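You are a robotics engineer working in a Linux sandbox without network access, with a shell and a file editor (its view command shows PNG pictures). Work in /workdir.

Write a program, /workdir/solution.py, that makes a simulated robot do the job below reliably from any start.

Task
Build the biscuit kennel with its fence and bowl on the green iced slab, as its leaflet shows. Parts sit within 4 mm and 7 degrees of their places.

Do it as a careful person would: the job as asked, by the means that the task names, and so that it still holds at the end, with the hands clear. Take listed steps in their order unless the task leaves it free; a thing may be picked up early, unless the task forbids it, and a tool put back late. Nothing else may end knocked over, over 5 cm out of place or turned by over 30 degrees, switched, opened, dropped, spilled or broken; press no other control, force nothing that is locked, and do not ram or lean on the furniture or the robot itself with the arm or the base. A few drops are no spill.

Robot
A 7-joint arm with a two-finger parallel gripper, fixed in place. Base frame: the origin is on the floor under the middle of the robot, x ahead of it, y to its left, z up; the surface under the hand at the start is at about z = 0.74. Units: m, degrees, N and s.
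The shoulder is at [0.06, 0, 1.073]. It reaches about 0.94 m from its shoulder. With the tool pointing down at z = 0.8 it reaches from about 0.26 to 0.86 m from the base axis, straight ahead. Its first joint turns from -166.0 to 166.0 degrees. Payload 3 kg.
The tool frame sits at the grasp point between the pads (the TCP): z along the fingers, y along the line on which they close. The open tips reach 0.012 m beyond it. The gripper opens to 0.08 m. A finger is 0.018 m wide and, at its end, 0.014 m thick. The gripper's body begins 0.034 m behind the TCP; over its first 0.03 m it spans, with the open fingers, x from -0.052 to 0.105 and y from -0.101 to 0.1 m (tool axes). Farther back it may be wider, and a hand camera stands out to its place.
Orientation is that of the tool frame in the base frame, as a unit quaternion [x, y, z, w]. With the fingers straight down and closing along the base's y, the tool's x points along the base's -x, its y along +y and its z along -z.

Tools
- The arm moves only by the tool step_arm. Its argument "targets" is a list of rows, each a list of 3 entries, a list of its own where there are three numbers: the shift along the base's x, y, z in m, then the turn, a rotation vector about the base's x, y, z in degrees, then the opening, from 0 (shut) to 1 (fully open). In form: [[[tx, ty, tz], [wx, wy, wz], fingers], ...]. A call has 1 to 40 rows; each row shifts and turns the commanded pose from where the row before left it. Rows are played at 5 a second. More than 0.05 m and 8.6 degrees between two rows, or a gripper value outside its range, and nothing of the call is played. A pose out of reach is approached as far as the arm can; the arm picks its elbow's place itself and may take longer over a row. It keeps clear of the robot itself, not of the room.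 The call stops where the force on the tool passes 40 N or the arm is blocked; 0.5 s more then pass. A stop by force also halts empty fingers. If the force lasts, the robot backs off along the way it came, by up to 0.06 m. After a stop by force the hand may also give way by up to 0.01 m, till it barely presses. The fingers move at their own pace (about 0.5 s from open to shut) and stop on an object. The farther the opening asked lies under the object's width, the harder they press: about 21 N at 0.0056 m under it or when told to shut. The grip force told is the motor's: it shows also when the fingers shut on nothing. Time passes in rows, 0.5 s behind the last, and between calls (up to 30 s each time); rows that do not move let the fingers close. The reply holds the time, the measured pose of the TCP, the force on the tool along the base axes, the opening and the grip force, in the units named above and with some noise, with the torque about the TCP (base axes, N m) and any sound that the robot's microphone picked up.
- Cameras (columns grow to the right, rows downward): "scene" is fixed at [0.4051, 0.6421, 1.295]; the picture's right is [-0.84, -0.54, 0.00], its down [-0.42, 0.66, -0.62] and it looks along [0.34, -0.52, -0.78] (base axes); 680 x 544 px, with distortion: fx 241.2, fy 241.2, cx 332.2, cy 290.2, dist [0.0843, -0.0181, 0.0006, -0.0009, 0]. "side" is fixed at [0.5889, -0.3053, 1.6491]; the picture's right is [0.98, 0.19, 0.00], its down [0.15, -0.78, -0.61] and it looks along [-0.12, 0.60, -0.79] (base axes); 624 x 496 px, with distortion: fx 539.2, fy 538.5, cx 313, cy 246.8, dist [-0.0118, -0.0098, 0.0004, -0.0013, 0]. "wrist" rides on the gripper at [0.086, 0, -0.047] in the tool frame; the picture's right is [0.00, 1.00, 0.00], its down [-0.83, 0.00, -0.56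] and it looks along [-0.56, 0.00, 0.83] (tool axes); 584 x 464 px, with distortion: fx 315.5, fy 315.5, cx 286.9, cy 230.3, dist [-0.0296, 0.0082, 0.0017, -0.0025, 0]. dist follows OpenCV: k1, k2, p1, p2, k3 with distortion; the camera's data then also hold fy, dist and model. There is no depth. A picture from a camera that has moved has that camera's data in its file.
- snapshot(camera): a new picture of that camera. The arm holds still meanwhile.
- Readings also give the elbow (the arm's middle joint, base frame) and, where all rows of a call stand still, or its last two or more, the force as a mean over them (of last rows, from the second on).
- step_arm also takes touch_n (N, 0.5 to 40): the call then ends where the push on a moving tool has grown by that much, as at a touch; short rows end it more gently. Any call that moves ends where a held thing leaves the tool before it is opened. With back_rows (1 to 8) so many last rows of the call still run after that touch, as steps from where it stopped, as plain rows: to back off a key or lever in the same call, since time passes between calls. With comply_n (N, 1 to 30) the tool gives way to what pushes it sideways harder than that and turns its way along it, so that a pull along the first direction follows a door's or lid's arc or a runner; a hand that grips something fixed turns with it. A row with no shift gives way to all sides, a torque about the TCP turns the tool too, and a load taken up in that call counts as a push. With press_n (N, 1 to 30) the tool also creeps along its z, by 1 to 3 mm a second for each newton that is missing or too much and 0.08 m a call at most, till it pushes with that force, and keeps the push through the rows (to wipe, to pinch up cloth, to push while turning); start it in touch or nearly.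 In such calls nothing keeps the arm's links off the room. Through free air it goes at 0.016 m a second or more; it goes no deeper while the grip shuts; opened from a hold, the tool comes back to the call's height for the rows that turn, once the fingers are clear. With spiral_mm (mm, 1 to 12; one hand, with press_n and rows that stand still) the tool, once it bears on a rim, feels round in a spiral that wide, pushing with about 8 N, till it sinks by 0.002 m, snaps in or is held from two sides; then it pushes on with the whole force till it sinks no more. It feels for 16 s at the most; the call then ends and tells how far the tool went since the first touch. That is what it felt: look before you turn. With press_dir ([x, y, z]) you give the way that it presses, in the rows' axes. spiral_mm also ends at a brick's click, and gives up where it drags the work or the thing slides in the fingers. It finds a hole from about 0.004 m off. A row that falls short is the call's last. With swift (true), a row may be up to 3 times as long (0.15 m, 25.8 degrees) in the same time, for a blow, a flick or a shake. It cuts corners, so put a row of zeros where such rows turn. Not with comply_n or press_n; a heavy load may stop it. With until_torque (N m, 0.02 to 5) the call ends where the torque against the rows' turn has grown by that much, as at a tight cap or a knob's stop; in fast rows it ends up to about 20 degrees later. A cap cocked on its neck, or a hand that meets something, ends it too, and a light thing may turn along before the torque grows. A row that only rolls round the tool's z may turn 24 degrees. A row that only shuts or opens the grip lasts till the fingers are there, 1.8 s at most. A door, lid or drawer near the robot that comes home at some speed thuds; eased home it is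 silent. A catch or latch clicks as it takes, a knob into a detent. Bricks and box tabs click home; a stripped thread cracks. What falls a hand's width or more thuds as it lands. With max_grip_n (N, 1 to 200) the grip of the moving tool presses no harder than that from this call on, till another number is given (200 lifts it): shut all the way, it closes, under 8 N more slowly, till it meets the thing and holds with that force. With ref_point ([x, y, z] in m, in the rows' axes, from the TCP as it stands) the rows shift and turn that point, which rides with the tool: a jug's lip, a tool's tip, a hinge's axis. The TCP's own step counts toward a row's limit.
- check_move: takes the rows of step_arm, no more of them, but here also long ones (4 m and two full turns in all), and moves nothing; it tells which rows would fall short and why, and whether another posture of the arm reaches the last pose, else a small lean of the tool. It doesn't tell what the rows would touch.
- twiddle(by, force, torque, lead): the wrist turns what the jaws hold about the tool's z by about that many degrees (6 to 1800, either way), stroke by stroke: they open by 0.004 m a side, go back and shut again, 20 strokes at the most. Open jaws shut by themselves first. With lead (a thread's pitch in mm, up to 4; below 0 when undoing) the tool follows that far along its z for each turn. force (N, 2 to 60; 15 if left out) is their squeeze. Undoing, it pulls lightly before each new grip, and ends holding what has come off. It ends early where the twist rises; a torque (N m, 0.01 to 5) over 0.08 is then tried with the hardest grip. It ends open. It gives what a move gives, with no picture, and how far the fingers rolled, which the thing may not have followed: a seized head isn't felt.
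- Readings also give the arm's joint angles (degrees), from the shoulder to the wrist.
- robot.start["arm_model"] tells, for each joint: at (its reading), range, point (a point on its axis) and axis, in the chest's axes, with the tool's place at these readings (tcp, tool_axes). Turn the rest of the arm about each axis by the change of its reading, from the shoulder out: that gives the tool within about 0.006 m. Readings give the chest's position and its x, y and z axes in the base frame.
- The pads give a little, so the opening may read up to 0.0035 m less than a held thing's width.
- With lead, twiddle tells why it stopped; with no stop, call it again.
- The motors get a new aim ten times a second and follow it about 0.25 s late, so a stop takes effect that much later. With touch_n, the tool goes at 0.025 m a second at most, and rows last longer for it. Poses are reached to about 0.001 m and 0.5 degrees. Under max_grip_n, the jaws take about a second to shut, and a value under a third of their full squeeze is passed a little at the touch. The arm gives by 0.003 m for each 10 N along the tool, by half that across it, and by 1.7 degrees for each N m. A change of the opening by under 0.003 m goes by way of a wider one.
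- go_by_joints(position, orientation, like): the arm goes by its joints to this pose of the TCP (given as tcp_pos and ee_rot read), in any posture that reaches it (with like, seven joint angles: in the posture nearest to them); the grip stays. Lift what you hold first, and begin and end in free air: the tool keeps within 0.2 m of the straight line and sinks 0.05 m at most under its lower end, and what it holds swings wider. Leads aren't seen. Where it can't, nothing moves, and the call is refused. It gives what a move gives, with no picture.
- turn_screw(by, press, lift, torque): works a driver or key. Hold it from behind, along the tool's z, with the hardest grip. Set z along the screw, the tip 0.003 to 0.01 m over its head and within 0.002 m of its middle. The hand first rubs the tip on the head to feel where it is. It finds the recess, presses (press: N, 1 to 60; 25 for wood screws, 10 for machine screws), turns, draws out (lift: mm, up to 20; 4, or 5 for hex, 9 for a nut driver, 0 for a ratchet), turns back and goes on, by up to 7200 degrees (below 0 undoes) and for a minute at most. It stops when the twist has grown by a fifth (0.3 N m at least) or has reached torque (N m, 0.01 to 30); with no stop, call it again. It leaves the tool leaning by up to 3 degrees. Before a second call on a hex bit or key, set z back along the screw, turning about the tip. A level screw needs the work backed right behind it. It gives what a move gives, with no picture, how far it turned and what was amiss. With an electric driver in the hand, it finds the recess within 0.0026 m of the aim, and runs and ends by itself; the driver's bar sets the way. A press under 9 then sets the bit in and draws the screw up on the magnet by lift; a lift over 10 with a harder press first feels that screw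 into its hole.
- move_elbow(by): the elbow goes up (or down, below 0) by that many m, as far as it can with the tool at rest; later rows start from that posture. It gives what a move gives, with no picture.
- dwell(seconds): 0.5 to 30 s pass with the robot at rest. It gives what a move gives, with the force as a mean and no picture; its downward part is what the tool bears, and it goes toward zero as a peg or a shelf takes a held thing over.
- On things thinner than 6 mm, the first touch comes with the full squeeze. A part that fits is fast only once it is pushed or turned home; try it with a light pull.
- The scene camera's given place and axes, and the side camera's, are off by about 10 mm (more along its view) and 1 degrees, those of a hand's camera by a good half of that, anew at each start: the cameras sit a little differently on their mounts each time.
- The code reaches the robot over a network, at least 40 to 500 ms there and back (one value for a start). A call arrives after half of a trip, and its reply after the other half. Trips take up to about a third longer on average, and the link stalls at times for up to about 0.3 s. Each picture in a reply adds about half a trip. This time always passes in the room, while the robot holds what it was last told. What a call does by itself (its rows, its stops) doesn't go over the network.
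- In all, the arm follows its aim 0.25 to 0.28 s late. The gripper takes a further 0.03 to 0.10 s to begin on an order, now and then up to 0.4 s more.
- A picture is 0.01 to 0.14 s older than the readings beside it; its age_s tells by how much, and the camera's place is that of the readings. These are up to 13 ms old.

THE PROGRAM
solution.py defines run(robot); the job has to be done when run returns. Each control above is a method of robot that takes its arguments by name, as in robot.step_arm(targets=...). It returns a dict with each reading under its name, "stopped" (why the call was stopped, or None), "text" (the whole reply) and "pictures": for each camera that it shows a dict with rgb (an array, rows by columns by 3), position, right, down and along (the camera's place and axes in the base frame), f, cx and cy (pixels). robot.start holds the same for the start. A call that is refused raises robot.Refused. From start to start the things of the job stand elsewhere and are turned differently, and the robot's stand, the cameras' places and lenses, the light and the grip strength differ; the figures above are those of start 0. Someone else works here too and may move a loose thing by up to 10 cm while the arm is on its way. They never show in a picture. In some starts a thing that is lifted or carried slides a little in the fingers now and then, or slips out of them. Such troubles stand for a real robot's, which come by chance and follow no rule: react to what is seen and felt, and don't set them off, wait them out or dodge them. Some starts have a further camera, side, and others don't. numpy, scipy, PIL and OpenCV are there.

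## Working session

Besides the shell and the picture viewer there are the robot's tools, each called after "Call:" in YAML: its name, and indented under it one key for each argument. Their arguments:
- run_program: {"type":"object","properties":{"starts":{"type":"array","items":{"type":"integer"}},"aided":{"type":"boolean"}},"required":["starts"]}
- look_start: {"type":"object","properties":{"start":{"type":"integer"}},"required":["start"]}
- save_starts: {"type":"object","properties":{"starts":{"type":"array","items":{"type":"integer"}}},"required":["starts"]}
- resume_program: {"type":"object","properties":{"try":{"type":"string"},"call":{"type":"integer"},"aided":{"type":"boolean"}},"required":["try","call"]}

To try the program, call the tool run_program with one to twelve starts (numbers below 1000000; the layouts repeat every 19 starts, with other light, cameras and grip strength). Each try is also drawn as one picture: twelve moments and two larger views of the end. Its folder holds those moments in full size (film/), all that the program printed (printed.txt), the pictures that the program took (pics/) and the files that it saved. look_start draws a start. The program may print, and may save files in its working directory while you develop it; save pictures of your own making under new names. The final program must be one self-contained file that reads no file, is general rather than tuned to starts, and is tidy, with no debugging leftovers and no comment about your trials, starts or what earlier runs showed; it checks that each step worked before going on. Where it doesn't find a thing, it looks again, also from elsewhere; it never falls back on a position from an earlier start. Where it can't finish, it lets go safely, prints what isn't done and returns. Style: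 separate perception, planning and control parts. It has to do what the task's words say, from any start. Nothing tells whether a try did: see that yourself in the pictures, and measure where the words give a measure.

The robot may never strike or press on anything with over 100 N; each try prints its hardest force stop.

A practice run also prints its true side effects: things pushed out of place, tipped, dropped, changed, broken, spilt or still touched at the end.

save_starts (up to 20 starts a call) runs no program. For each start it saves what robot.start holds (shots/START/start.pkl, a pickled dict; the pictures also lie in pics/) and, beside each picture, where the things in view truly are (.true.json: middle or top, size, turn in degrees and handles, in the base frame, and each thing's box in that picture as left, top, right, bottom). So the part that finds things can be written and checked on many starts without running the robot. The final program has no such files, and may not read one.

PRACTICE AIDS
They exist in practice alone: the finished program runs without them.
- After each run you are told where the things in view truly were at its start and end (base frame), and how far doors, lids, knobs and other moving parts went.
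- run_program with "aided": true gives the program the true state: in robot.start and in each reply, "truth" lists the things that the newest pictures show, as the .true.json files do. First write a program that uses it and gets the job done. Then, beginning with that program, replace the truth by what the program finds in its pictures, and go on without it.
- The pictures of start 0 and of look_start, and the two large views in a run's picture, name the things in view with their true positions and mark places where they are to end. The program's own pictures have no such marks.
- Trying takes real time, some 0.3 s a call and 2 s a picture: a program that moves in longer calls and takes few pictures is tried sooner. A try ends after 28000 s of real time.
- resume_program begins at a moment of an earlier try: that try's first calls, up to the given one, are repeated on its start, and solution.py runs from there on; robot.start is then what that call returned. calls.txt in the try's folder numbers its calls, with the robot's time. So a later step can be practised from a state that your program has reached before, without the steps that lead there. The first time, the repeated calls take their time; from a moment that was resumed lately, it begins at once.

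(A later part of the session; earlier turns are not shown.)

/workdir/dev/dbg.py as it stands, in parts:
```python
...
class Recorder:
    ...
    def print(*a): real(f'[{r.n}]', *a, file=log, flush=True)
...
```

Call:
run_program:
  starts: [57,60,63,66,69,70,71,72,73,74,75,65]
  aided: true

```text
start 57: the program ran to its end; ended at 815 s after 398 calls; force stops 0; side effects: none; picture: runs/013_start57/film.png
truly, at the start (base frame, m): closed biscuit gable middle [0.419, 0.592, 0.799], turned -45.0 degrees; biscuit doorway gable middle [0.366, 0.539, 0.799], turned -45.0 degrees; biscuit side wall middle [0.313, 0.486, 0.78], turned -45.0 degrees; biscuit side wall middle [0.26, 0.433, 0.78], turned -45.0 degrees; dark biscuit roof middle [0.741, 0.228, 0.761], turned -45.0 degrees; dark biscuit roof middle [0.838, 0.156, 0.761], turned -134.0 degrees; red striped ridge stick middle [0.702, 0.111, 0.763], turned 45.0 degrees; green striped fence post middle [0.384, 0.197, 0.765], turned 127.0 degrees; green striped fence post middle [0.321, 0.281, 0.765], turned -143.0 degrees; green striped fence post middle [0.506, 0.149, 0.774], turned 91.0 degrees; green striped fence post middle [0.441, 0.158, 0.765], turned -148.0 degrees; pink wafer rail middle [0.663, 0.072, 0.76], turned -45.0 degrees; pink wafer rail middle [0.624, 0.033, 0.76], turned -45.0 degrees; little carob bowl middle [0.373, 0.251, 0.758], turned -179.0 degrees
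truly, at the end (base frame, m): closed biscuit gable middle [0.565, 0.425, 0.817], turned -45.0 degrees; biscuit doorway gable middle [0.508, 0.369, 0.817], turned -45.0 degrees; biscuit side wall middle [0.565, 0.368, 0.798], turned -135.0 degrees; biscuit side wall middle [0.508, 0.425, 0.798], turned -135.0 degrees; dark biscuit roof middle [0.511, 0.422, 0.857], turned -45.0 degrees; dark biscuit roof middle [0.561, 0.371, 0.857], turned 135.0 degrees; red striped ridge stick middle [0.536, 0.396, 0.873], turned 135.0 degrees; green striped fence post middle [0.633, 0.264, 0.792], turned 82.0 degrees; green striped fence post middle [0.69, 0.321, 0.792], turned 172.0 degrees; green striped fence post middle [0.543, 0.288, 0.792], turned 107.0 degrees; green striped fence post middle [0.599, 0.232, 0.792], turned -102.0 degrees; pink wafer rail middle [0.66, 0.293, 0.805], turned 45.0 degrees; pink wafer rail middle [0.571, 0.26, 0.805], turned 135.0 degrees; little carob bowl middle [0.626, 0.326, 0.776], turned 151.0 degrees; iced lawn slab middle [0.568, 0.358, 0.763], turned -45.0 degrees; white baking board middle [0.529, 0.32, 0.751], turned -45.0 degrees

start 60: the program ran to its end; ended at 1061 s after 527 calls; force stops 0; side effects: none; picture: runs/013_start60/film.png
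truly, at the start (base frame, m): closed biscuit gable middle [0.455, 0.556, 0.799], turned -45.0 degrees; biscuit doorway gable middle [0.402, 0.503, 0.799], turned -45.0 degrees; biscuit side wall middle [0.349, 0.45, 0.78], turned -45.0 degrees; biscuit side wall middle [0.296, 0.397, 0.78], turned -45.0 degrees; dark biscuit roof middle [0.776, 0.192, 0.761], turned -45.0 degrees; dark biscuit roof middle [0.841, 0.093, 0.761], turned 145.0 degrees; red striped ridge stick middle [0.737, 0.075, 0.763], turned 45.0 degrees; green striped fence post middle [0.507, 0.472, 0.774], turned 48.0 degrees; green striped fence post middle [0.439, 0.155, 0.765], turned 159.0 degrees; green striped fence post middle [0.459, 0.121, 0.765], turned -119.0 degrees; green striped fence post middle [0.337, 0.286, 0.774], turned 161.0 degrees; pink wafer rail middle [0.699, 0.037, 0.76], turned -45.0 degrees; pink wafer rail middle [0.66, -0.002, 0.76], turned -45.0 degrees; little carob bowl middle [0.573, 0.084, 0.758], turned -98.0 degrees
truly, at the end (base frame, m): closed biscuit gable middle [0.6, 0.389, 0.817], turned -45.0 degrees; biscuit doorway gable middle [0.544, 0.333, 0.817], turned -45.0 degrees; biscuit side wall middle [0.6, 0.333, 0.798], turned -135.0 degrees; biscuit side wall middle [0.544, 0.389, 0.798], turned -135.0 degrees; dark biscuit roof middle [0.545, 0.385, 0.857], turned -45.0 degrees; dark biscuit roof middle [0.599, 0.337, 0.857], turned 135.0 degrees; red striped ridge stick middle [0.572, 0.362, 0.873], turned -45.0 degrees; green striped fence post middle [0.668, 0.23, 0.792], turned 171.0 degrees; green striped fence post middle [0.578, 0.253, 0.792], turned 100.0 degrees; green striped fence post middle [0.634, 0.196, 0.792], turned -76.0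 degrees; green striped fence post middle [0.725, 0.286, 0.792], turned 116.0 degrees; pink wafer rail middle [0.696, 0.258, 0.805], turned 45.0 degrees; pink wafer rail middle [0.606, 0.226, 0.805], turned 135.0 degrees; little carob bowl middle [0.661, 0.291, 0.776], turned -53.0 degrees; iced lawn slab middle [0.604, 0.323, 0.763], turned -45.0 degrees; white baking board middle [0.564, 0.284, 0.751], turned -45.0 degrees

start 63: the program ran to its end; ended at 1423 s after 533 calls; force stops 0; side effects: none; picture: runs/013_start63/film.png
truly, at the start (base frame, m): closed biscuit gable middle [0.348, 0.663, 0.799], turned -45.0 degrees; biscuit doorway gable middle [0.295, 0.61, 0.799], turned -45.0 degrees; biscuit side wall middle [0.242, 0.557, 0.78], turned -45.0 degrees; biscuit side wall middle [0.189, 0.504, 0.78], turned -45.0 degrees; dark biscuit roof middle [0.67, 0.299, 0.761], turned -45.0 degrees; dark biscuit roof middle [0.737, 0.125, 0.761], turned -45.0 degrees; red striped ridge stick middle [0.631, 0.182, 0.763], turned 45.0 degrees; green striped fence post middle [0.339, 0.312, 0.774], turned -45.0 degrees; green striped fence post middle [0.279, 0.353, 0.774], turned -69.0 degrees; green striped fence post middle [0.467, 0.195, 0.774], turned 143.0 degrees; green striped fence post middle [0.467, 0.258, 0.774], turned -32.0 degrees; pink wafer rail middle [0.592, 0.143, 0.76], turned -45.0 degrees; pink wafer rail middle [0.554, 0.104, 0.76], turned -45.0 degrees; little carob bowl middle [0.665, 0.051, 0.758], turned 120.0 degrees; white baking board middle [0.458, 0.391, 0.751], turned -45.0 degrees
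truly, at the end (base frame, m): closed biscuit gable middle [0.493, 0.497, 0.817], turned -45.0 degrees; biscuit doorway gable middle [0.437, 0.44, 0.817], turned -45.0 degrees; biscuit side wall middle [0.493, 0.44, 0.798], turned -135.0 degrees; biscuit side wall middle [0.436, 0.497, 0.798], turned -135.0 degrees; dark biscuit roof middle [0.44, 0.494, 0.857], turned -45.0 degrees; dark biscuit roof middle [0.492, 0.444, 0.857], turned -45.0 degrees; red striped ridge stick middle [0.465, 0.469, 0.873], turned 135.0 degrees; green striped fence post middle [0.563, 0.336, 0.792], turned -48.0 degrees; green striped fence post middle [0.648, 0.463, 0.747], turned -136.0 degrees; green striped fence post middle [0.529, 0.303, 0.792], turned 173.0 degrees; green striped fence post middle [0.471, 0.36, 0.792], turned -32.0 degrees; pink wafer rail middle [0.697, 0.263, 0.753], turned 15.0 degrees; pink wafer rail middle [0.5, 0.332, 0.805], turned 135.0 degrees; little carob bowl middle [0.555, 0.398, 0.776], turned -156.0 degrees; biscuit kennel leaflet middle [0.663, 0.595, 0.873], turned -45.0 degrees; iced lawn slab middle [0.497, 0.43, 0.763], turned -45.0 degrees

start 66: the program ran to its end; ended at 798 s after 380 calls; force stops 0; side effects: none; picture: runs/013_start66/film.png
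truly, at the start (base frame, m): closed biscuit gable middle [0.49, 0.521, 0.799], turned -45.0 degrees; biscuit doorway gable middle [0.437, 0.468, 0.799], turned -45.0 degrees; biscuit side wall middle [0.384, 0.415, 0.78], turned -45.0 degrees; biscuit side wall middle [0.331, 0.362, 0.78], turned -45.0 degrees; dark biscuit roof middle [0.812, 0.157, 0.761], turned -45.0 degrees; dark biscuit roof middle [0.88, 0.057, 0.761], turned -48.0 degrees; red striped ridge stick middle [0.772, 0.04, 0.763], turned 45.0 degrees; green striped fence post middle [0.528, 0.173, 0.774], turned -174.0 degrees; green striped fence post middle [0.305, 0.313, 0.774], turned -160.0 degrees; green striped fence post middle [0.415, 0.342, 0.774], turned -111.0 degrees; green striped fence post middle [0.588, 0.115, 0.774], turned 116.0 degrees; pink wafer rail middle [0.734, 0.002, 0.76], turned -45.0 degrees; pink wafer rail middle [0.695, -0.037, 0.76], turned -45.0 degrees; little carob bowl middle [0.841, -0.047, 0.758], turned -148.0 degrees; white baking board middle [0.6, 0.249, 0.751], turned -45.0 degrees
truly, at the end (base frame, m): closed biscuit gable middle [0.635, 0.356, 0.817], turned -45.0 degrees; biscuit doorway gable middle [0.578, 0.299, 0.817], turned -45.0 degrees; biscuit side wall middle [0.635, 0.299, 0.798], turned -135.0 degrees; biscuit side wall middle [0.578, 0.356, 0.798], turned -135.0 degrees; dark biscuit roof middle [0.581, 0.353, 0.857], turned -45.0 degrees; dark biscuit roof middle [0.633, 0.303, 0.857], turned -45.0 degrees; red striped ridge stick middle [0.607, 0.328, 0.873], turned -45.0 degrees; green striped fence post middle [0.614, 0.218, 0.792], turned 156.0 degrees; green striped fence post middle [0.761, 0.252, 0.792], turned 140.0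 degrees; green striped fence post middle [0.704, 0.195, 0.792], turned -67.0 degrees; green striped fence post middle [0.67, 0.161, 0.792], turned 161.0 degrees; pink wafer rail middle [0.732, 0.223, 0.805], turned 45.0 degrees; pink wafer rail middle [0.641, 0.19, 0.805], turned 135.0 degrees; little carob bowl middle [0.697, 0.256, 0.776], turned -27.0 degrees; iced lawn slab middle [0.639, 0.288, 0.763], turned -45.0 degrees; white baking board middle [0.6, 0.249, 0.751], turned -45.0 degrees

start 69: the program ran to its end; ended at 858 s after 395 calls; force stops 0; side effects: none; picture: runs/013_start69/film.png
truly, at the start (base frame, m): closed biscuit gable middle [0.49, 0.663, 0.799], turned -45.0 degrees; biscuit doorway gable middle [0.437, 0.61, 0.799], turned -45.0 degrees; biscuit side wall middle [0.384, 0.557, 0.78], turned -45.0 degrees; biscuit side wall middle [0.331, 0.504, 0.78], turned -45.0 degrees; dark biscuit roof middle [0.812, 0.299, 0.761], turned -45.0 degrees; dark biscuit roof middle [0.887, 0.202, 0.761], turned -54.0 degrees; red striped ridge stick middle [0.772, 0.182, 0.763], turned 45.0 degrees; green striped fence post middle [0.559, 0.312, 0.774], turned -52.0 degrees; green striped fence post middle [0.38, 0.522, 0.774], turned 163.0 degrees; green striped fence post middle [0.68, 0.039, 0.765], turned 163.0 degrees; green striped fence post middle [0.503, 0.243, 0.765], turned -169.0 degrees; pink wafer rail middle [0.734, 0.143, 0.76], turned -45.0 degrees; pink wafer rail middle [0.695, 0.104, 0.76], turned -45.0 degrees; little carob bowl middle [0.58, 0.181, 0.758], turned 10.0 degrees
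truly, at the end (base frame, m): closed biscuit gable middle [0.635, 0.497, 0.817], turned -45.0 degrees; biscuit doorway gable middle [0.579, 0.44, 0.817], turned -45.0 degrees; biscuit side wall middle [0.635, 0.44, 0.798], turned -135.0 degrees; biscuit side wall middle [0.579, 0.496, 0.798], turned -135.0 degrees; dark biscuit roof middle [0.58, 0.493, 0.857], turned -45.0 degrees; dark biscuit roof middle [0.633, 0.443, 0.857], turned -45.0 degrees; red striped ridge stick middle [0.608, 0.469, 0.873], turned -45.0 degrees; green striped fence post middle [0.613, 0.359, 0.792], turned -72.0 degrees; green striped fence post middle [0.761, 0.393, 0.792], turned 103.0 degrees; green striped fence post middle [0.704, 0.337, 0.792], turned -136.0 degrees; green striped fence post middle [0.67, 0.303, 0.792], turned -139.0 degrees; pink wafer rail middle [0.732, 0.364, 0.805], turned 45.0 degrees; pink wafer rail middle [0.641, 0.33, 0.805], turned 135.0 degrees; little carob bowl middle [0.697, 0.398, 0.776], turned 62.0 degrees; iced lawn slab middle [0.639, 0.43, 0.763], turned -45.0 degrees; white baking board middle [0.599, 0.39, 0.751], turned -45.0 degrees

start 70: the program ran to its end; ended at 1217 s after 545 calls; force stops 0; side effects: none; picture: runs/013_start70/film.png
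truly, at the start (base frame, m): closed biscuit gable middle [0.454, 0.698, 0.799], turned -45.0 degrees; biscuit doorway gable middle [0.401, 0.645, 0.799], turned -45.0 degrees; biscuit side wall middle [0.348, 0.592, 0.78], turned -45.0 degrees; biscuit side wall middle [0.295, 0.539, 0.78], turned -45.0 degrees; dark biscuit roof middle [0.776, 0.334, 0.761], turned -45.0 degrees; dark biscuit roof middle [0.869, 0.233, 0.761], turned 75.0 degrees; red striped ridge stick middle [0.737, 0.217, 0.763], turned 45.0 degrees; green striped fence post middle [0.476, 0.61, 0.774], turned -176.0 degrees; green striped fence post middle [0.416, 0.588, 0.774], turned 168.0 degrees; green striped fence post middle [0.446, 0.535, 0.774], turned 156.0 degrees; green striped fence post middle [0.469, 0.256, 0.765], turned 129.0 degrees; pink wafer rail middle [0.699, 0.178, 0.76], turned -45.0 degrees; pink wafer rail middle [0.66, 0.14, 0.76], turned -45.0 degrees; little carob bowl middle [0.575, 0.217, 0.758], turned -134.0 degrees; white baking board middle [0.564, 0.426, 0.751], turned -45.0 degrees; iced lawn slab middle [0.603, 0.465, 0.763], turned -45.0 degrees
truly, at the end (base frame, m): closed biscuit gable middle [0.599, 0.531, 0.817], turned -46.0 degrees; biscuit doorway gable middle [0.542, 0.475, 0.817], turned -46.0 degrees; biscuit side wall middle [0.598, 0.475, 0.798], turned -136.0 degrees; biscuit side wall middle [0.542, 0.532, 0.798], turned -136.0 degrees; dark biscuit roof middle [0.545, 0.529, 0.857], turned -46.0 degrees; dark biscuit roof middle [0.595, 0.477, 0.857], turned 134.0 degrees; red striped ridge stick middle [0.57, 0.503, 0.873], turned 134.0 degrees; green striped fence post middle [0.665, 0.37, 0.792], turned -56.0 degrees; green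 striped fence post middle [0.723, 0.427, 0.792], turned 77.0 degrees; green striped fence post middle [0.632, 0.337, 0.792], turned -141.0 degrees; green striped fence post middle [0.576, 0.393, 0.792], turned 130.0 degrees; pink wafer rail middle [0.695, 0.399, 0.805], turned 45.0 degrees; pink wafer rail middle [0.604, 0.365, 0.805], turned 135.0 degrees; little carob bowl middle [0.658, 0.432, 0.776], turned -88.0 degrees; iced lawn slab middle [0.601, 0.464, 0.763], turned -46.0 degrees; white baking board middle [0.564, 0.426, 0.751], turned -45.0 degrees

start 71: the program ran to its end; ended at 1071 s after 500 calls; force stops 0; side effects: none; picture: runs/013_start71/film.png
truly, at the start (base frame, m): closed biscuit gable middle [0.419, 0.663, 0.799], turned -45.0 degrees; biscuit doorway gable middle [0.366, 0.61, 0.799], turned -45.0 degrees; biscuit side wall middle [0.313, 0.556, 0.78], turned -45.0 degrees; biscuit side wall middle [0.26, 0.503, 0.78], turned -45.0 degrees; dark biscuit roof middle [0.741, 0.298, 0.761], turned -45.0 degrees; dark biscuit roof middle [0.836, 0.154, 0.761], turned 138.0 degrees; red striped ridge stick middle [0.702, 0.181, 0.763], turned 45.0 degrees; green striped fence post middle [0.33, 0.589, 0.774], turned -20.0 degrees; green striped fence post middle [0.344, 0.391, 0.774], turned -156.0 degrees; green striped fence post middle [0.284, 0.441, 0.774], turned 75.0 degrees; green striped fence post middle [0.547, 0.273, 0.774], turned 150.0 degrees; pink wafer rail middle [0.663, 0.143, 0.76], turned -45.0 degrees; pink wafer rail middle [0.624, 0.104, 0.76], turned -45.0 degrees; little carob bowl middle [0.593, 0.229, 0.758], turned -142.0 degrees
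truly, at the end (base frame, m): closed biscuit gable middle [0.565, 0.497, 0.817], turned -45.0 degrees; biscuit doorway gable middle [0.508, 0.44, 0.817], turned -45.0 degrees; biscuit side wall middle [0.565, 0.441, 0.798], turned -135.0 degrees; biscuit side wall middle [0.508, 0.497, 0.798], turned -135.0 degrees; dark biscuit roof middle [0.511, 0.494, 0.857], turned -45.0 degrees; dark biscuit roof middle [0.562, 0.443, 0.857], turned 135.0 degrees; red striped ridge stick middle [0.537, 0.468, 0.873], turned 135.0 degrees; green striped fence post middle [0.69, 0.393, 0.792], turned -95.0 degrees; green striped fence post middle [0.601, 0.303, 0.792], turned -171.0 degrees; green striped fence post middle [0.634, 0.337, 0.792], turned 75.0 degrees; green striped fence post middle [0.543, 0.359, 0.792], turned 164.0 degrees; pink wafer rail middle [0.662, 0.366, 0.805], turned 45.0 degrees; pink wafer rail middle [0.572, 0.331, 0.805], turned 135.0 degrees; little carob bowl middle [0.626, 0.398, 0.776], turned -95.0 degrees; iced lawn slab middle [0.568, 0.43, 0.763], turned -45.0 degrees; white baking board middle [0.529, 0.39, 0.751], turned -45.0 degrees

start 72: the program ran to its end; ended at 957 s after 382 calls; force stops 0; side effects: none; picture: runs/013_start72/film.png
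truly, at the start (base frame, m): closed biscuit gable middle [0.384, 0.627, 0.799], turned -45.0 degrees; biscuit doorway gable middle [0.331, 0.574, 0.799], turned -45.0 degrees; biscuit side wall middle [0.278, 0.521, 0.78], turned -45.0 degrees; biscuit side wall middle [0.225, 0.468, 0.78], turned -45.0 degrees; dark biscuit roof middle [0.706, 0.263, 0.761], turned -45.0 degrees; dark biscuit roof middle [0.796, 0.101, 0.761], turned 136.0 degrees; red striped ridge stick middle [0.666, 0.146, 0.763], turned 45.0 degrees; green striped fence post middle [0.185, 0.417, 0.765], turned 13.0 degrees; green striped fence post middle [0.508, 0.074, 0.765], turned 8.0 degrees; green striped fence post middle [0.45, 0.289, 0.774], turned -127.0 degrees; green striped fence post middle [0.223, 0.518, 0.774], turned 156.0 degrees; pink wafer rail middle [0.628, 0.108, 0.76], turned -45.0 degrees; pink wafer rail middle [0.589, 0.069, 0.76], turned -45.0 degrees; little carob bowl middle [0.547, 0.166, 0.758], turned 128.0 degrees
truly, at the end (base frame, m): closed biscuit gable middle [0.529, 0.461, 0.817], turned -45.0 degrees; biscuit doorway gable middle [0.473, 0.405, 0.817], turned -45.0 degrees; biscuit side wall middle [0.53, 0.405, 0.798], turned -135.0 degrees; biscuit side wall middle [0.473, 0.462, 0.798], turned -135.0 degrees; dark biscuit roof middle [0.476, 0.459, 0.857], turned -45.0 degrees; dark biscuit roof middle [0.527, 0.408, 0.857], turned 135.0 degrees; red striped ridge stick middle [0.502, 0.433, 0.873], turned 135.0 degrees; green striped fence post middle [0.598, 0.302, 0.792], turned 12.0 degrees; green striped fence post middle [0.564, 0.268, 0.792], turned 54.0 degrees; green striped fence post middle [0.508, 0.324, 0.792], turned -127.0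 degrees; green striped fence post middle [0.654, 0.358, 0.792], turned 51.0 degrees; pink wafer rail middle [0.626, 0.33, 0.805], turned 45.0 degrees; pink wafer rail middle [0.537, 0.296, 0.805], turned 135.0 degrees; little carob bowl middle [0.59, 0.363, 0.776], turned 157.0 degrees; iced lawn slab middle [0.532, 0.394, 0.763], turned -45.0 degrees; white baking board middle [0.493, 0.355, 0.751], turned -45.0 degrees

start 73: the program ran to its end; ended at 851 s after 386 calls; force stops 0; side effects: none; picture: runs/013_start73/film.png
truly, at the start (base frame, m): closed biscuit gable middle [0.454, 0.698, 0.799], turned -45.0 degrees; biscuit doorway gable middle [0.401, 0.645, 0.799], turned -45.0 degrees; biscuit side wall middle [0.348, 0.592, 0.78], turned -45.0 degrees; biscuit side wall middle [0.295, 0.539, 0.78], turned -45.0 degrees; dark biscuit roof middle [0.776, 0.334, 0.761], turned -45.0 degrees; dark biscuit roof middle [0.851, 0.26, 0.761], turned -45.0 degrees; red striped ridge stick middle [0.737, 0.217, 0.763], turned 45.0 degrees; green striped fence post middle [0.469, 0.439, 0.774], turned 132.0 degrees; green striped fence post middle [0.448, 0.559, 0.774], turned 139.0 degrees; green striped fence post middle [0.302, 0.58, 0.774], turned -100.0 degrees; green striped fence post middle [0.648, 0.269, 0.774], turned -71.0 degrees; pink wafer rail middle [0.699, 0.178, 0.76], turned -45.0 degrees; pink wafer rail middle [0.66, 0.14, 0.76], turned -45.0 degrees; little carob bowl middle [0.571, 0.208, 0.758], turned -72.0 degrees
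truly, at the end (base frame, m): closed biscuit gable middle [0.6, 0.532, 0.817], turned -45.0 degrees; biscuit doorway gable middle [0.544, 0.475, 0.817], turned -45.0 degrees; biscuit side wall middle [0.6, 0.476, 0.798], turned -135.0 degrees; biscuit side wall middle [0.543, 0.532, 0.798], turned -135.0 degrees; dark biscuit roof middle [0.546, 0.529, 0.857], turned -45.0 degrees; dark biscuit roof middle [0.597, 0.479, 0.857], turned -45.0 degrees; red striped ridge stick middle [0.572, 0.504, 0.873], turned -44.0 degrees; green striped fence post middle [0.579, 0.394, 0.792], turned -167.0 degrees; green striped fence post middle [0.669, 0.372, 0.792], turned -129.0 degrees; green striped fence post middle [0.725, 0.428, 0.792], turned -174.0 degrees; green striped fence post middle [0.635, 0.337, 0.792], turned -42.0 degrees; pink wafer rail middle [0.696, 0.399, 0.805], turned 45.0 degrees; pink wafer rail middle [0.607, 0.365, 0.805], turned 135.0 degrees; little carob bowl middle [0.662, 0.433, 0.776], turned -12.0 degrees; iced lawn slab middle [0.603, 0.465, 0.763], turned -45.0 degrees; white baking board middle [0.564, 0.426, 0.751], turned -45.0 degrees

start 74: the program ran to its end; ended at 1049 s after 444 calls; force stops 0; side effects: none; picture: runs/013_start74/film.png
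truly, at the start (base frame, m): closed biscuit gable middle [0.525, 0.698, 0.799], turned -45.0 degrees; biscuit doorway gable middle [0.472, 0.645, 0.799], turned -45.0 degrees; biscuit side wall middle [0.419, 0.592, 0.78], turned -45.0 degrees; biscuit side wall middle [0.366, 0.539, 0.78], turned -45.0 degrees; dark biscuit roof middle [0.847, 0.334, 0.761], turned -45.0 degrees; dark biscuit roof middle [0.914, 0.232, 0.761], turned -102.0 degrees; red striped ridge stick middle [0.808, 0.217, 0.763], turned 45.0 degrees; green striped fence post middle [0.567, 0.601, 0.774], turned -154.0 degrees; green striped fence post middle [0.363, 0.599, 0.774], turned -42.0 degrees; green striped fence post middle [0.49, 0.673, 0.774], turned 100.0 degrees; green striped fence post middle [0.837, 0.133, 0.774], turned 144.0 degrees; pink wafer rail middle [0.769, 0.178, 0.76], turned -45.0 degrees; pink wafer rail middle [0.73, 0.14, 0.76], turned -45.0 degrees; little carob bowl middle [0.485, 0.358, 0.758], turned 100.0 degrees; white baking board middle [0.635, 0.426, 0.751], turned -45.0 degrees; iced lawn slab middle [0.674, 0.465, 0.763], turned -45.0 degrees
truly, at the end (base frame, m): closed biscuit gable middle [0.67, 0.532, 0.817], turned 135.0 degrees; biscuit doorway gable middle [0.614, 0.475, 0.817], turned -45.0 degrees; biscuit side wall middle [0.67, 0.475, 0.798], turned -135.0 degrees; biscuit side wall middle [0.613, 0.532, 0.798], turned -135.0 degrees; dark biscuit roof middle [0.617, 0.53, 0.857], turned -45.0 degrees; dark biscuit roof middle [0.669, 0.479, 0.857], turned -45.0 degrees; red striped ridge stick middle [0.642, 0.504, 0.873], turned -45.0 degrees; green striped fence post middle [0.649, 0.395, 0.792], turned -59.0 degrees; green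 striped fence post middle [0.796, 0.429, 0.792], turned 107.0 degrees; green striped fence post middle [0.739, 0.372, 0.792], turned 115.0 degrees; green striped fence post middle [0.705, 0.338, 0.792], turned -171.0 degrees; pink wafer rail middle [0.768, 0.402, 0.805], turned 45.0 degrees; pink wafer rail middle [0.678, 0.367, 0.805], turned 135.0 degrees; little carob bowl middle [0.732, 0.432, 0.776], turned 130.0 degrees; iced lawn slab middle [0.674, 0.465, 0.763], turned -45.0 degrees; white baking board middle [0.635, 0.426, 0.751], turned -45.0 degrees

start 75: the program ran to its end; ended at 788 s after 372 calls; force stops 0; side effects: none; picture: runs/013_start75/film.png
truly, at the start (base frame, m): closed biscuit gable middle [0.49, 0.592, 0.799], turned -45.0 degrees; biscuit doorway gable middle [0.437, 0.539, 0.799], turned -45.0 degrees; biscuit side wall middle [0.384, 0.486, 0.78], turned -45.0 degrees; biscuit side wall middle [0.331, 0.433, 0.78], turned -45.0 degrees; dark biscuit roof middle [0.812, 0.228, 0.761], turned -45.0 degrees; dark biscuit roof middle [0.886, 0.153, 0.761], turned -45.0 degrees; red striped ridge stick middle [0.772, 0.111, 0.763], turned 45.0 degrees; green striped fence post middle [0.38, 0.611, 0.774], turned 162.0 degrees; green striped fence post middle [0.456, 0.443, 0.774], turned -134.0 degrees; green striped fence post middle [0.252, 0.404, 0.765], turned -104.0 degrees; green striped fence post middle [0.501, 0.516, 0.774], turned 74.0 degrees; pink wafer rail middle [0.734, 0.072, 0.76], turned -45.0 degrees; pink wafer rail middle [0.695, 0.033, 0.76], turned -45.0 degrees; little carob bowl middle [0.489, 0.174, 0.75], turned -161.0 degrees; white baking board middle [0.6, 0.32, 0.751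], turned -45.0 degrees; iced lawn slab middle [0.639, 0.359, 0.763], turned -45.0 degrees
truly, at the end (base frame, m): closed biscuit gable middle [0.636, 0.425, 0.817], turned -45.0 degrees; biscuit doorway gable middle [0.579, 0.369, 0.817], turned -45.0 degrees; biscuit side wall middle [0.636, 0.369, 0.798], turned -135.0 degrees; biscuit side wall middle [0.58, 0.426, 0.798], turned -135.0 degrees; dark biscuit roof middle [0.583, 0.423, 0.857], turned 135.0 degrees; dark biscuit roof middle [0.633, 0.372, 0.857], turned -45.0 degrees; red striped ridge stick middle [0.608, 0.397, 0.873], turned 135.0 degrees; green striped fence post middle [0.761, 0.322, 0.792], turned 117.0 degrees; green striped fence post middle [0.614, 0.287, 0.792], turned -47.0 degrees; green striped fence post middle [0.704, 0.265, 0.792], turned -89.0 degrees; green striped fence post middle [0.67, 0.23, 0.792], turned 164.0 degrees; pink wafer rail middle [0.732, 0.293, 0.805], turned 45.0 degrees; pink wafer rail middle [0.643, 0.259, 0.805], turned 135.0 degrees; little carob bowl middle [0.697, 0.327, 0.776], turned -161.0 degrees; iced lawn slab middle [0.639, 0.358, 0.763], turned -45.0 degrees; white baking board middle [0.6, 0.32, 0.751], turned -45.0 degrees

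start 65: the program ran to its end; ended at 860 s after 401 calls; force stops 0; side effects: none; picture: runs/013_start65/film.png
truly, at the start (base frame, m): closed biscuit gable middle [0.384, 0.627, 0.799], turned -45.0 degrees; biscuit doorway gable middle [0.331, 0.574, 0.799], turned -45.0 degrees; biscuit side wall middle [0.278, 0.521, 0.78], turned -45.0 degrees; biscuit side wall middle [0.225, 0.468, 0.78], turned -45.0 degrees; dark biscuit roof middle [0.706, 0.263, 0.761], turned -45.0 degrees; dark biscuit roof middle [0.78, 0.189, 0.761], turned -45.0 degrees; red striped ridge stick middle [0.666, 0.146, 0.763], turned 45.0 degrees; green striped fence post middle [0.323, 0.441, 0.774], turned -153.0 degrees; green striped fence post middle [0.19, 0.443, 0.774], turned -102.0 degrees; green striped fence post middle [0.322, 0.299, 0.774], turned 24.0 degrees; green striped fence post middle [0.287, 0.403, 0.774], turned -43.0 degrees; pink wafer rail middle [0.628, 0.107, 0.76], turned -45.0 degrees; pink wafer rail middle [0.589, 0.069, 0.76], turned -45.0 degrees; little carob bowl middle [0.424, 0.268, 0.759], turned -5.0 degrees; white baking board middle [0.494, 0.355, 0.751], turned -45.0 degrees; iced lawn slab middle [0.532, 0.394, 0.763], turned -45.0 degrees
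truly, at the end (base frame, m): closed biscuit gable middle [0.529, 0.461, 0.817], turned -45.0 degrees; biscuit doorway gable middle [0.472, 0.405, 0.817], turned -45.0 degrees; biscuit side wall middle [0.529, 0.405, 0.798], turned -135.0 degrees; biscuit side wall middle [0.473, 0.461, 0.798], turned -135.0 degrees; dark biscuit roof middle [0.475, 0.459, 0.857], turned -45.0 degrees; dark biscuit roof middle [0.525, 0.407, 0.857], turned -45.0 degrees; red striped ridge stick middle [0.501, 0.433, 0.873], turned 135.0 degrees; green striped fence post middle [0.564, 0.267, 0.792], turned -123.0 degrees; green striped fence post middle [0.654, 0.357, 0.792], turned -177.0 degrees; green striped fence post middle [0.507, 0.324, 0.792], turned -21.0 degrees; green striped fence post middle [0.598, 0.301, 0.792], turned -45.0 degrees; pink wafer rail middle [0.625, 0.329, 0.805], turned 45.0 degrees; pink wafer rail middle [0.535, 0.296, 0.805], turned 135.0 degrees; little carob bowl middle [0.59, 0.362, 0.776], turned -96.0 degrees; iced lawn slab middle [0.533, 0.394, 0.763], turned -45.0 degrees; white baking board middle [0.493, 0.355, 0.751], turned -45.0 degrees
```

```bash
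cd /workdir; ls runs/013_start57; tail -n2 runs/013_start57/printed.txt | cut -c1-200; for s in 57 60 63 66 69 70 71 72 73 74 75 65; do echo "== $s"; grep -h "Setback\|END\|Traceback\|Error\|PARK\|stuck\|touched\|!!\|SLAB\|Not done\|review" runs/013_start$s/log.txt | cut -c1-190 | head -24; done
```

```text
calls.txt
film
film.png
log.txt
pics
printed.txt
rec.pkl
solution.py
== 57
[51]    review 0 []
[397]    review 0 ['side wall [-9.2 60.  18.1] yaw 90.0 tilt 0.0 q 0.71', 'post [112.9  35.   18.8] yaw 0.3 tilt 0.0 q 0.64']
[398] END [] clock 815.0 calls 398 cpu 162
== 60
[52]    review 0 ['ridge stick [272.8 -25.4  13.5] yaw -180.0 tilt 90.0 q 0.59']
[526]    review 0 ['side wall [-9.5 59.8 18.2] yaw 89.7 tilt 0.0 q 0.66', 'post [112.2  34.5  18.3] yaw 0.1 tilt 0.0 q 0.54']
[527] END [] clock 1060.6 calls 527 cpu 168
== 63
[50]    review 0 []
[210] Setback: stopped in row 25: the held thing left the tool; the commanded pose is now the measured one.
[221]    review 0 []
[398]    review 0 ['post [101.4 106.8  25.3] yaw -0.2 tilt 0.0 q 0.38']
[398] post 3: rail PARK post [260.   80.    3.8] yaw 60.0 tilt 0.0 q 1.00 cost 4.7 from [112.6  74.9  56.3] w 22 h 90 lean 0 post [162.  38. -11.] h 60 lean 0 post [108.  39.   7.]
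[431] Setback: stopped in row 3: the held thing left the tool; the commanded pose is now the measured one.
[442]    review 0 []
[452]    review 0 []
[460]    review 0 []
[468]    review 0 []
[476]    review 0 []
[484]    review 0 []
[492]    review 0 []
[500]    review 0 []
[508]    review 0 []
[516]    review 0 []
[524]    review 0 ['rail [ 71.4 -12.3  56.3] yaw -179.9 tilt 0.0 q 0.71']
[532]    review 0 ['rail [ 70.9 -12.7  55.4] yaw -180.0 tilt 0.0 q 0.72']
[533] Not done: post 4, side rail.
[533] END ['post 4'] clock 1423.5 calls 533 cpu 897
== 66
[52]    review 0 []
[379]    review 0 ['post [112.4  35.3  18.1] yaw 135.0 tilt 0.0 q 0.66', 'side wall [-10.1  60.1  17.9] yaw 90.1 tilt 0.0 q 0.65']
[380] END [] clock 797.6 calls 380 cpu 153
== 69
[51]    review 0 []
[394]    review 0 ['closed gable [-49.5 100.6  17.8] yaw -180.0 tilt 0.0 q 0.67', 'side wall [-89.6  60.   18.7] yaw 90.0 tilt 0.0 q 0.69']
[395] END [] clock 857.6 calls 395 cpu 154
== 70
[52]    review 1 ['ridge stick [276.  -25.3  13.6] yaw 180.0 tilt 90.0 q 0.47', 'post [-219.2   10.2    0.2] yaw -0.2 tilt 0.0 q 0.46']
[89]    review 0 ['post [-219.2   10.2    0.2] yaw -0.2 tilt 0.0 q 0.46', 'ridge stick [276.  -25.3  13.6] yaw 180.0 tilt 90.0 q 0.68']
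[432]    review 0 ['side wall [-90.8  60.7  18.1] yaw 89.9 tilt 0.0 q 0.71', 'bowl [63.3 72.3 19.2] yaw 0.4 tilt 0.0 q 0.69']
[453] post 3: rail PARK post [220.   40.    3.8] yaw 180.0 tilt 0.0 q 1.00 cost 4.9 from [111.2  74.5  55.5] w 22 h 91 lean 0 post [ 55.  53. -13.] h 180 lean 0 post [  50.   50. -112.]
[493] Setback: the post is not where it was.
[504]    SLAB MOVED [-1.3 -1.1  0.  -0.  -0.  -0.6] 0.9069707908496825
[504]    review 0 ['side wall [-90.8  60.7  18.1] yaw 89.9 tilt 0.0 q 0.71', 'bowl [63.3 72.3 19.2] yaw 0.4 tilt 0.0 q 0.69', 'ridge stick [-49.2  58.8 124.2] yaw 89.8 tilt 90.0 q 0.72', 'si
[544]    review 0 ['side wall [-90.8  60.7  18.1] yaw 89.9 tilt 0.0 q 0.71', 'side wall [-10.1  59.1  18.6] yaw 89.7 tilt 0.0 q 0.69']
[545] END [] clock 1217.2 calls 545 cpu 335
== 71
[51]    review 1 []
[87]    review 0 []
[432]    SLAB MOVED [ 0.3  0.9  0.   0.  -0.   0.2] 0.9576894223832264
[432]    review 0 ['post [108.   33.7  16. ] yaw 0.1 tilt 0.0 q 0.72', 'side wall [-10.3  60.1  18.1] yaw 90.0 tilt 0.0 q 0.68']
[432] post 3: rail PARK post [260.   80.    3.8] yaw 60.0 tilt 0.0 q 1.00 cost 4.6 from [111.7  74.   56.1] w 22 h 90 lean 0 post [102.  45. -14.] h 60 lean 0 post [41. 51.  5.]
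[499]    review 0 ['side wall [-10.3  60.1  18.1] yaw 90.0 tilt 0.0 q 0.69']
[500] END [] clock 1071.4 calls 500 cpu 262
== 72
[50]    review 0 []
[381]    review 0 ['post [111.7  35.6  18.5] yaw 135.0 tilt 0.0 q 0.59']
[382] END [] clock 957.1 calls 382 cpu 161
== 73
[52]    review 0 ['post [-293.9  -76.1    0.4] yaw -0.3 tilt 0.0 q 0.69']
[385]    review 0 ['post [112.3  35.1  18.4] yaw 135.1 tilt 0.0 q 0.68', 'side wall [-10.   60.3  17.5] yaw 90.1 tilt 0.0 q 0.63']
[386] END [] clock 851.1 calls 386 cpu 155
== 74
[51]    review 0 ['post [-314.5  -69.7   -0. ] yaw 0.2 tilt 0.0 q 0.69', 'post [350.2 -64.2   0.1] yaw 0.3 tilt 0.0 q 0.69', 'post [-276.3   72.5   -0.2] yaw -0.0 tilt 0.0 q 0.66']
[147]      touched [-3.4 -4.7 13.9 -0.2  0.  -0.3]
[147] Setback: the fingers touched something on their way to the roof.
[157]    review 0 ['post [-314.5  -69.7   -0. ] yaw 0.2 tilt 0.0 q 0.69', 'post [350.2 -64.2   0.1] yaw 0.3 tilt 0.0 q 0.69', 'post [-276.3   72.5   -0.2] yaw -0.0 tilt 0.0 q 0.66', 'closed 
[182] right roof: roof PARK roof [ 140.  -100.    -0.2] yaw 90.0 tilt 0.0 q 1.00 cost 12.4 from [335.3  60.4  11.5] w 18 h -132 lean 39 post [   5.   19. -159.] h -165 lean 39 post [ 194.   
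[338] Setback: the post is not where it was.
[348]    review 0 ['closed gable [-50.7 100.4  17.7] yaw 0.1 tilt 0.0 q 0.65', 'post [-314.5  -69.7   -0. ] yaw 0.2 tilt 0.0 q 0.71', 'side wall [-90.5  60.   18.5] yaw 89.9 tilt 0.0 q 0.55'
[443]    review 0 ['closed gable [-50.7 100.4  17.7] yaw 0.1 tilt 0.0 q 0.65', 'side wall [-90.5  60.   18.5] yaw 89.9 tilt 0.0 q 0.55', 'post [ 32.  -12.6  17.8] yaw -0.1 tilt 0.0 q 0.41', 
[444] END [] clock 1048.8 calls 444 cpu 227
== 75
[50]    review 0 []
[371]    review 0 ['post [112.3  35.1  18.4] yaw 135.0 tilt 0.0 q 0.71', 'post [112.3 115.3  18.4] yaw 135.0 tilt 0.0 q 0.65']
[372] END [] clock 788.0 calls 372 cpu 151
== 65
[49]    review 0 []
[212]      stuck 10 [-0.3 -0.4  0.3] [-0.   0.4 -0.6 -0.1 -0.   0. ]
[400]    review 0 []
[401] END [] clock 860.2 calls 401 cpu 155
```

```bash
cd /workdir; for s in 57 60 63 66 69 70 71 72 73 74 75 65; do echo -n "$s: "; python - $s <<'E'
import sys,re
cur=None;out=[]
for l in open(f'/workdir/runs/013_start{sys.argv[1]}/log.txt'):
    m=re.match(r'\[(\d+)\] ([a-z ]+\d?): .* cost',l)
    if m: cur=[m.group(2),0,'']; out.append(cur)
    if ' touch (' in l: cur[1]+=1
    if 'seated' in l: cur[2]=l.split('seated')[1].strip()
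print(' '.join(f'{a}:{b}{c}' for a,b,c in out if b>1 or not c or float(c[1:-1].split()[0])>1.5))
E
done; sed -n '/post 1: /,/post 2: /p' runs/013_start60/log.txt | cut -c1-150 | head -8;  grep -A22 "^\[1[34][0-9]\] left roof" runs/013_start74/log.txt | cut -c1-170 | head -16
```

```text
57: right wall:2[0.8 0. ] bowl:2[1.5 0. ] post 2:2[0.8 0. ] post 4:2[0.8 0. ]
60: back gable:2[1.  0.1] left roof:1[1.9 0.4] right roof:1[2.8 0.3] ridge stick:1[1.6 0.2] bowl:2[1.4 0. ] post 2:30[2.6 0. ] post 3:10[1.5 0. ] post 4:12[0.8 0. ]
63: right roof:2[1.5 0.1] bowl:0 post 1:2[0.8 0. ] post 2:2[0.7 0. ] post 3:2[0.7 0. ] post 3:0 post 3:0
66: post 1:3[0.4 0. ] post 3:4[0.5 0. ]
69: left roof:1[1.6 0.3] post 1:4[0.8 0. ] post 2:2[0.7 0. ]
70: left wall:2[1.1 0.1] bowl:2[0.9 0. ] post 1:2[0. 0.] post 4:3[0.8 0. ] post 3:0 post 3:2
71: bowl:2[0.5 0. ] post 2:2[1.8 0. ] post 4:3[0.9 0. ] post 3:0 post 3:0
72: bowl:2[0.5 0. ] post 2:2[0.7 0. ] post 3:2[0.9 0. ] front rail:1[1.7 0.3]
73: post 3:2[0.5 0. ] side rail:2[0.5 0. ]
74: right wall:3[0.6 0.1] left roof:0 right roof:0 right roof:1[1.6 0.6] post 3:2[0.7 0. ] post 4:0 post 4:4[1.2 0. ] front rail:1[1.6 0.2]
75: post 1:2[1.1 0. ] post 2:2[1.2 0. ] front rail:1[1.8 0.1]
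65: bowl:3[0.5 0. ] post 3:2[0.7 0. ] post 4:6[0.4 0. ]
[231] post 1: post to seat cost 4.5 from [   3.3 -180.1   16.1] w 14 h 180 lean 8 post [ 374.   15. -118.] h 120 lean 8 post [244.  21. -52.]
[234]      examine post [   3.8 -180.1   -8.7] yaw -0.2 tilt 0.0 q 1.22 [0.5 0. ]
[236]      examine post [   3.9 -179.9   -8.5] yaw -0.2 tilt 0.0 q 1.28 [0.8 0. ]
[240]      gripped 12.8 [ 0.8  0.8 -1.1] [-0.3  0.2  0.1 -0.1 -0.2  0.1]
[243]      held [ 0.4 -0.1  0.4 -0.   0.5  0. ] 1.48
[246]      touch (0, 0) -0.0 [ 0.7 -0.5 -0.  -0.1 -0.2 -0.4]
[250]      examine post [ 32.6 -12.7  18.3] yaw 120.0 tilt 0.0 q 1.38 [0.7 0. ]
[252]      examine post [ 32.7 -12.8  18.4] yaw 120.0 tilt 0.0 q 1.37 [0.8 0. ]
[138] left roof: roof to seat cost 7.0 from [215.   85.2  12. ] w 18 h -120 lean 24 post [  13.   32. -170.] h -113 lean 51 post [  93.   44. -136.]
[141]      examine roof [215.1  84.9  -0.2] yaw -179.9 tilt 0.0 q 1.27 [0.4 0.1]
[143]      examine roof [215.   84.9  -0.2] yaw -180.0 tilt 0.0 q 1.29 [0.4 0. ]
[147]      touched [-3.4 -4.7 13.9 -0.2  0.  -0.3]
[147] Setback: the fingers touched something on their way to the roof.
[157]    review 0 ['post [-314.5  -69.7   -0. ] yaw 0.2 tilt 0.0 q 0.69', 'post [350.2 -64.2   0.1] yaw 0.3 tilt 0.0 q 0.69', 'post [-276.3   72.5   -0.2] yaw -0.0 tilt 0
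[157] left roof: roof to seat cost 7.2 from [188.3  99.   12.2] w 18 h -105 lean 24 post [  11.   33. -186.] h -97 lean 47 post [ 103.   36. -152.]
[162]      examine roof [188.5  98.9  -0.1] yaw -0.4 tilt 0.0 q 1.26 [0.4 0. ]
[164]      examine roof [188.5  98.9   0. ] yaw -0.4 tilt 0.0 q 1.28 [0.3 0. ]
[168]      gripped 16.1 [-0.6 -0.3  0.2] [ 0.9  0.2 -0.2 -0.2 -0.  -0.1]
[171]      held [-0.1 -0.6 -1.3  0.2  0.   0.3] 0.9
[176]      touch (0, 0) 1.1 [ 0.1  0.6  1.1  0.1 -0.2  0.1]
[180]      examine roof [-78.6  60.8  97.8] yaw 179.9 tilt 35.2 q 0.98 [1.  0.2]
[182]      examine roof [-78.8  60.8  97.5] yaw 179.7 tilt 34.6 q 1.08 [1.1 0.5]
[182]    seated [1.1 0.5]
[182] right roof: roof PARK roof [ 140.  -100.    -0.2] yaw 90.0 tilt 0.0 q 1.00 cost 12.4 from [335.3  60.4  11.5] w 18 h -132 lean 39 post [   5.   19. -159.] h -165 le
```

```bash
cd /workdir; sed -n '/post 2: /,/post 3: /p' runs/013_start60/log.txt | cut -c1-110 | head -42; cat dev/t22.py dev/t23.py dev/t21.py
```

```text
[252] post 2: post to seat cost 3.1 from [  41.3 -190.2   16.2] w 14 h 90 lean 8 post [354.  21. -26.] h 135 l
[255]      examine post [  40.5 -190.3   -8.4] yaw 0.1 tilt 0.0 q 1.21 [0.9 0. ]
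[257]      examine post [  40.9 -189.9   -9.5] yaw 0.0 tilt 0.0 q 1.04 [0.8 0. ]
[262]      gripped 12.9 [-0.6 -0.2  0.7] [ 0.  -0.2  0.3  0.  -0.   0.1]
[265]      held [ 0.2  0.1  0.6 -0.   0.3 -0. ] 1.02
[270]      touch (0, 0) 8.4 [ 0.5  0.9  8.4  0.1 -0.2  0.3]
[271]      touch (0, 0) 7.7 [ 0.5  0.2  7.7  0.1 -0.2  0.3]
[272]      held [ 6.3 -0.2  0.1  0.2  9.9 -0. ] 0.99
[278]      touch (0, 0) 9.2 [ 0.8  0.1  9.2  0.   0.1 -0.3]
[279]      touch (0, 0) 9.2 [0.4 1.1 9.2 0.  0.  0.1]
[283]      touch (2, 0) 9.6 [-0.2  0.2  9.6  0.   0.   0.1]
[284]      touch (2, 0) 9.3 [ 0.1 -0.1  9.3  0.2 -0.1 -0.1]
[288]      touch (-2, 0) 8.9 [ 0.3 -0.   8.9  0.2 -0.1  0.1]
[289]      touch (-2, 0) 8.6 [ 0.3 -0.   8.6  0.2 -0.1  0.1]
[293]      touch (0, 1.5) 9.6 [-0.1 -0.1  9.6  0.2 -0.1 -0.1]
[294]      touch (0, 1.5) 9.5 [-0.5  0.8  9.5  0.2 -0.1  0.1]
[295]      held [ -6.3   0.1  -0.   -0.1 -10.   -0. ] 0.97
[299]      touch (0, -1.5) 7.9 [ 0.3 -0.8  7.9 -0.4  0.  -0.2]
[300]      touch (0, -1.5) 7.4 [-0.  -0.7  7.4 -0.4  0.  -0.2]
[304]      touch (4, 0) 9.7 [-0.4 -0.1  9.7  0.4 -0.1  0.3]
[309]      touch (-4, 0) 8.6 [-1.1  1.1  8.6 -0.1  0.4 -0.2]
[310]      touch (-4, 0) 8.2 [-1.3  1.2  8.2  0.2  0.4 -0.2]
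[316]      touch (2.5, 2) 9.4 [ 0.3 -0.5  9.4  0.1  0.4  0.3]
[317]      touch (2.5, 2) 8.0 [ 1.3 -0.2  8.  -0.1  0.2  0.1]
[318]      touch (2.5, 2) 8.4 [ 0.9 -0.   8.4 -0.1  0.2  0.1]
[319]      held [ 0.1 -0.1  0.1 -0.   0.  -0. ] 1.09
[323]      touch (-2.5, -2) 9.5 [-0.1  0.1  9.5 -0.2  0.3 -0. ]
[324]      touch (-2.5, -2) 7.7 [-1.7  0.5  7.7 -0.1  0.1  0.1]
[325]      touch (-2.5, -2) 7.2 [-2.   0.6  7.2 -0.2  0.3 -0. ]
[329]      touch (2.5, -2) 9.5 [ 0.   0.1  9.5  0.2 -0.2  0. ]
[333]      touch (-2.5, 2) 8.1 [ 0.1  1.7  8.1 -0.2  0.3  0.1]
[334]      touch (-2.5, 2) 7.9 [ 0.4  0.6  7.9  0.2  0.1 -0. ]
[337]      touch (6, 0) 9.7 [ 0.  -0.3  9.7 -0.3 -0.3 -0. ]
[338]      touch (6, 0) 9.7 [ 0.5 -1.1  9.7 -0.3 -0.3 -0. ]
[339]      held [-0.   0.1 -0.  -0.  -0.1 -0. ] 1.01
[342]      touch (-6, 0) 9.8 [-0.5  1.3  9.8  0.1  0.2 -0. ]
[343]      touch (-6, 0) 9.5 [ 0.1  0.6  9.5  0.1  0.2 -0. ]
[347]      touch (0, 3) 8.4 [ 0.2  0.1  8.4 -0.3 -0.2 -0. ]
[348]      touch (0, 3) -1.3 [ 0.5 -0.4 -1.3 -0.2 -0.1 -0. ]
[352]      examine post [110.6 -15.1  18.2] yaw 135.0 tilt 0.0 q 1.39 [2.5 0. ]
[354]      examine post [110.7 -15.2  18.3] yaw 135.0 tilt 0.0 q 1.44 [2.6 0. ]
[354]    seated [2.6 0. ]
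from lib import *
# truth changes over time
run=sys.argv[1]; last={}; prevn={}
F=None
for e in stream(run):
    if 'board' in e and e.get('n',0)>60 and F is None: F=e['board']
for e in stream(run):
    r=e['reply']
    if 'truth' not in r or not r.get('pictures'): continue
    for t in r['truth']:
        p=apply(inverse(F),np.array(t['centre'])*1000); k=t['name']
        old=last.setdefault(k,[])
        near=[o for o in old if length(o[0]-p)<2.5 and abs(o[1]-t['tilt'])<3]
        if near: near[0][2]=e.get('n',0)
        else:
            if e.get('n',0)>48: print(e.get('n'),'t=%.0f'%r.get('clock',0),'/'.join(e['tag'][1:]),k,p.round(1),'yaw',t['yaw']+45,'tilt',t['tilt'])
            old.append([p,t['tilt'],e.get('n',0)])
for k,o in last.items():
    if len(sys.argv)>2 and sys.argv[2] in k: print(k,[(a.round(),b,c) for a,b,c in o])
from lib import *
run=sys.argv[1]; a,b=int(sys.argv[2]),int(sys.argv[3]); ims=[]
for e in stream(run):
    if a<=e.get('n',-1)<=b:
        r=e['reply']
        if 'tcp_pos' in r:
            T=inverse(e['board'])@frame(Rotation.from_quat(r['ee_rot']).as_matrix(),np.array(r['tcp_pos'])*1000)
            print(e['n'],'/'.join(e['tag'][2:]),'t',r['clock'],T[:3,3].round(1),'h %.0f lean %.0f'%(split_turn(T)[0],length(split_turn(T)[1])),'F',(np.array(r['wrist_force'])@e['board'][:3,:3]).round(1),'op',round(r['opening']*1000,1),r['grip_force'],len(e['args'].get('targets',[])),r['stopped'])
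            if len(sys.argv)>4: print(r['text'])
        elif e['call']=='snapshot':
            print(e['n'],'snapshot',[(t['name'],apply(inverse(e['board']),np.array(t['centre'])*1000).round(1),t['yaw'],t['tilt']) for t in r.get('truth',[]) if 'board' in t['name'] or 'bowl' in t['name'] or 'slab' in t['name']])
            ims.append(bgr(view_of(e))[::-1,::-1])
if ims: sheet(ims,min(3,len(ims)))
from lib import *
run=sys.argv[1]; ns=[int(a) for a in sys.argv[2:]]
for e in stream(run):
    if e.get('n') in ns:
        print('---',e['n'],e['call'],e['tag'])
        for n,p,s in e['things']:
            t=Thing(KINDS[n],p); print('   ',show(t),'mid',t.middle.round(1),'SEATED' if s else '')
        print('  held',e['held'])
        for t in from_truth(e['reply'].get('truth',[]),e['board']): print('   T',t.kind.name,t.middle.round(1),'yaw',round(bearing(t.pose[:3,0]),1),'tilt',t.tilt)
```

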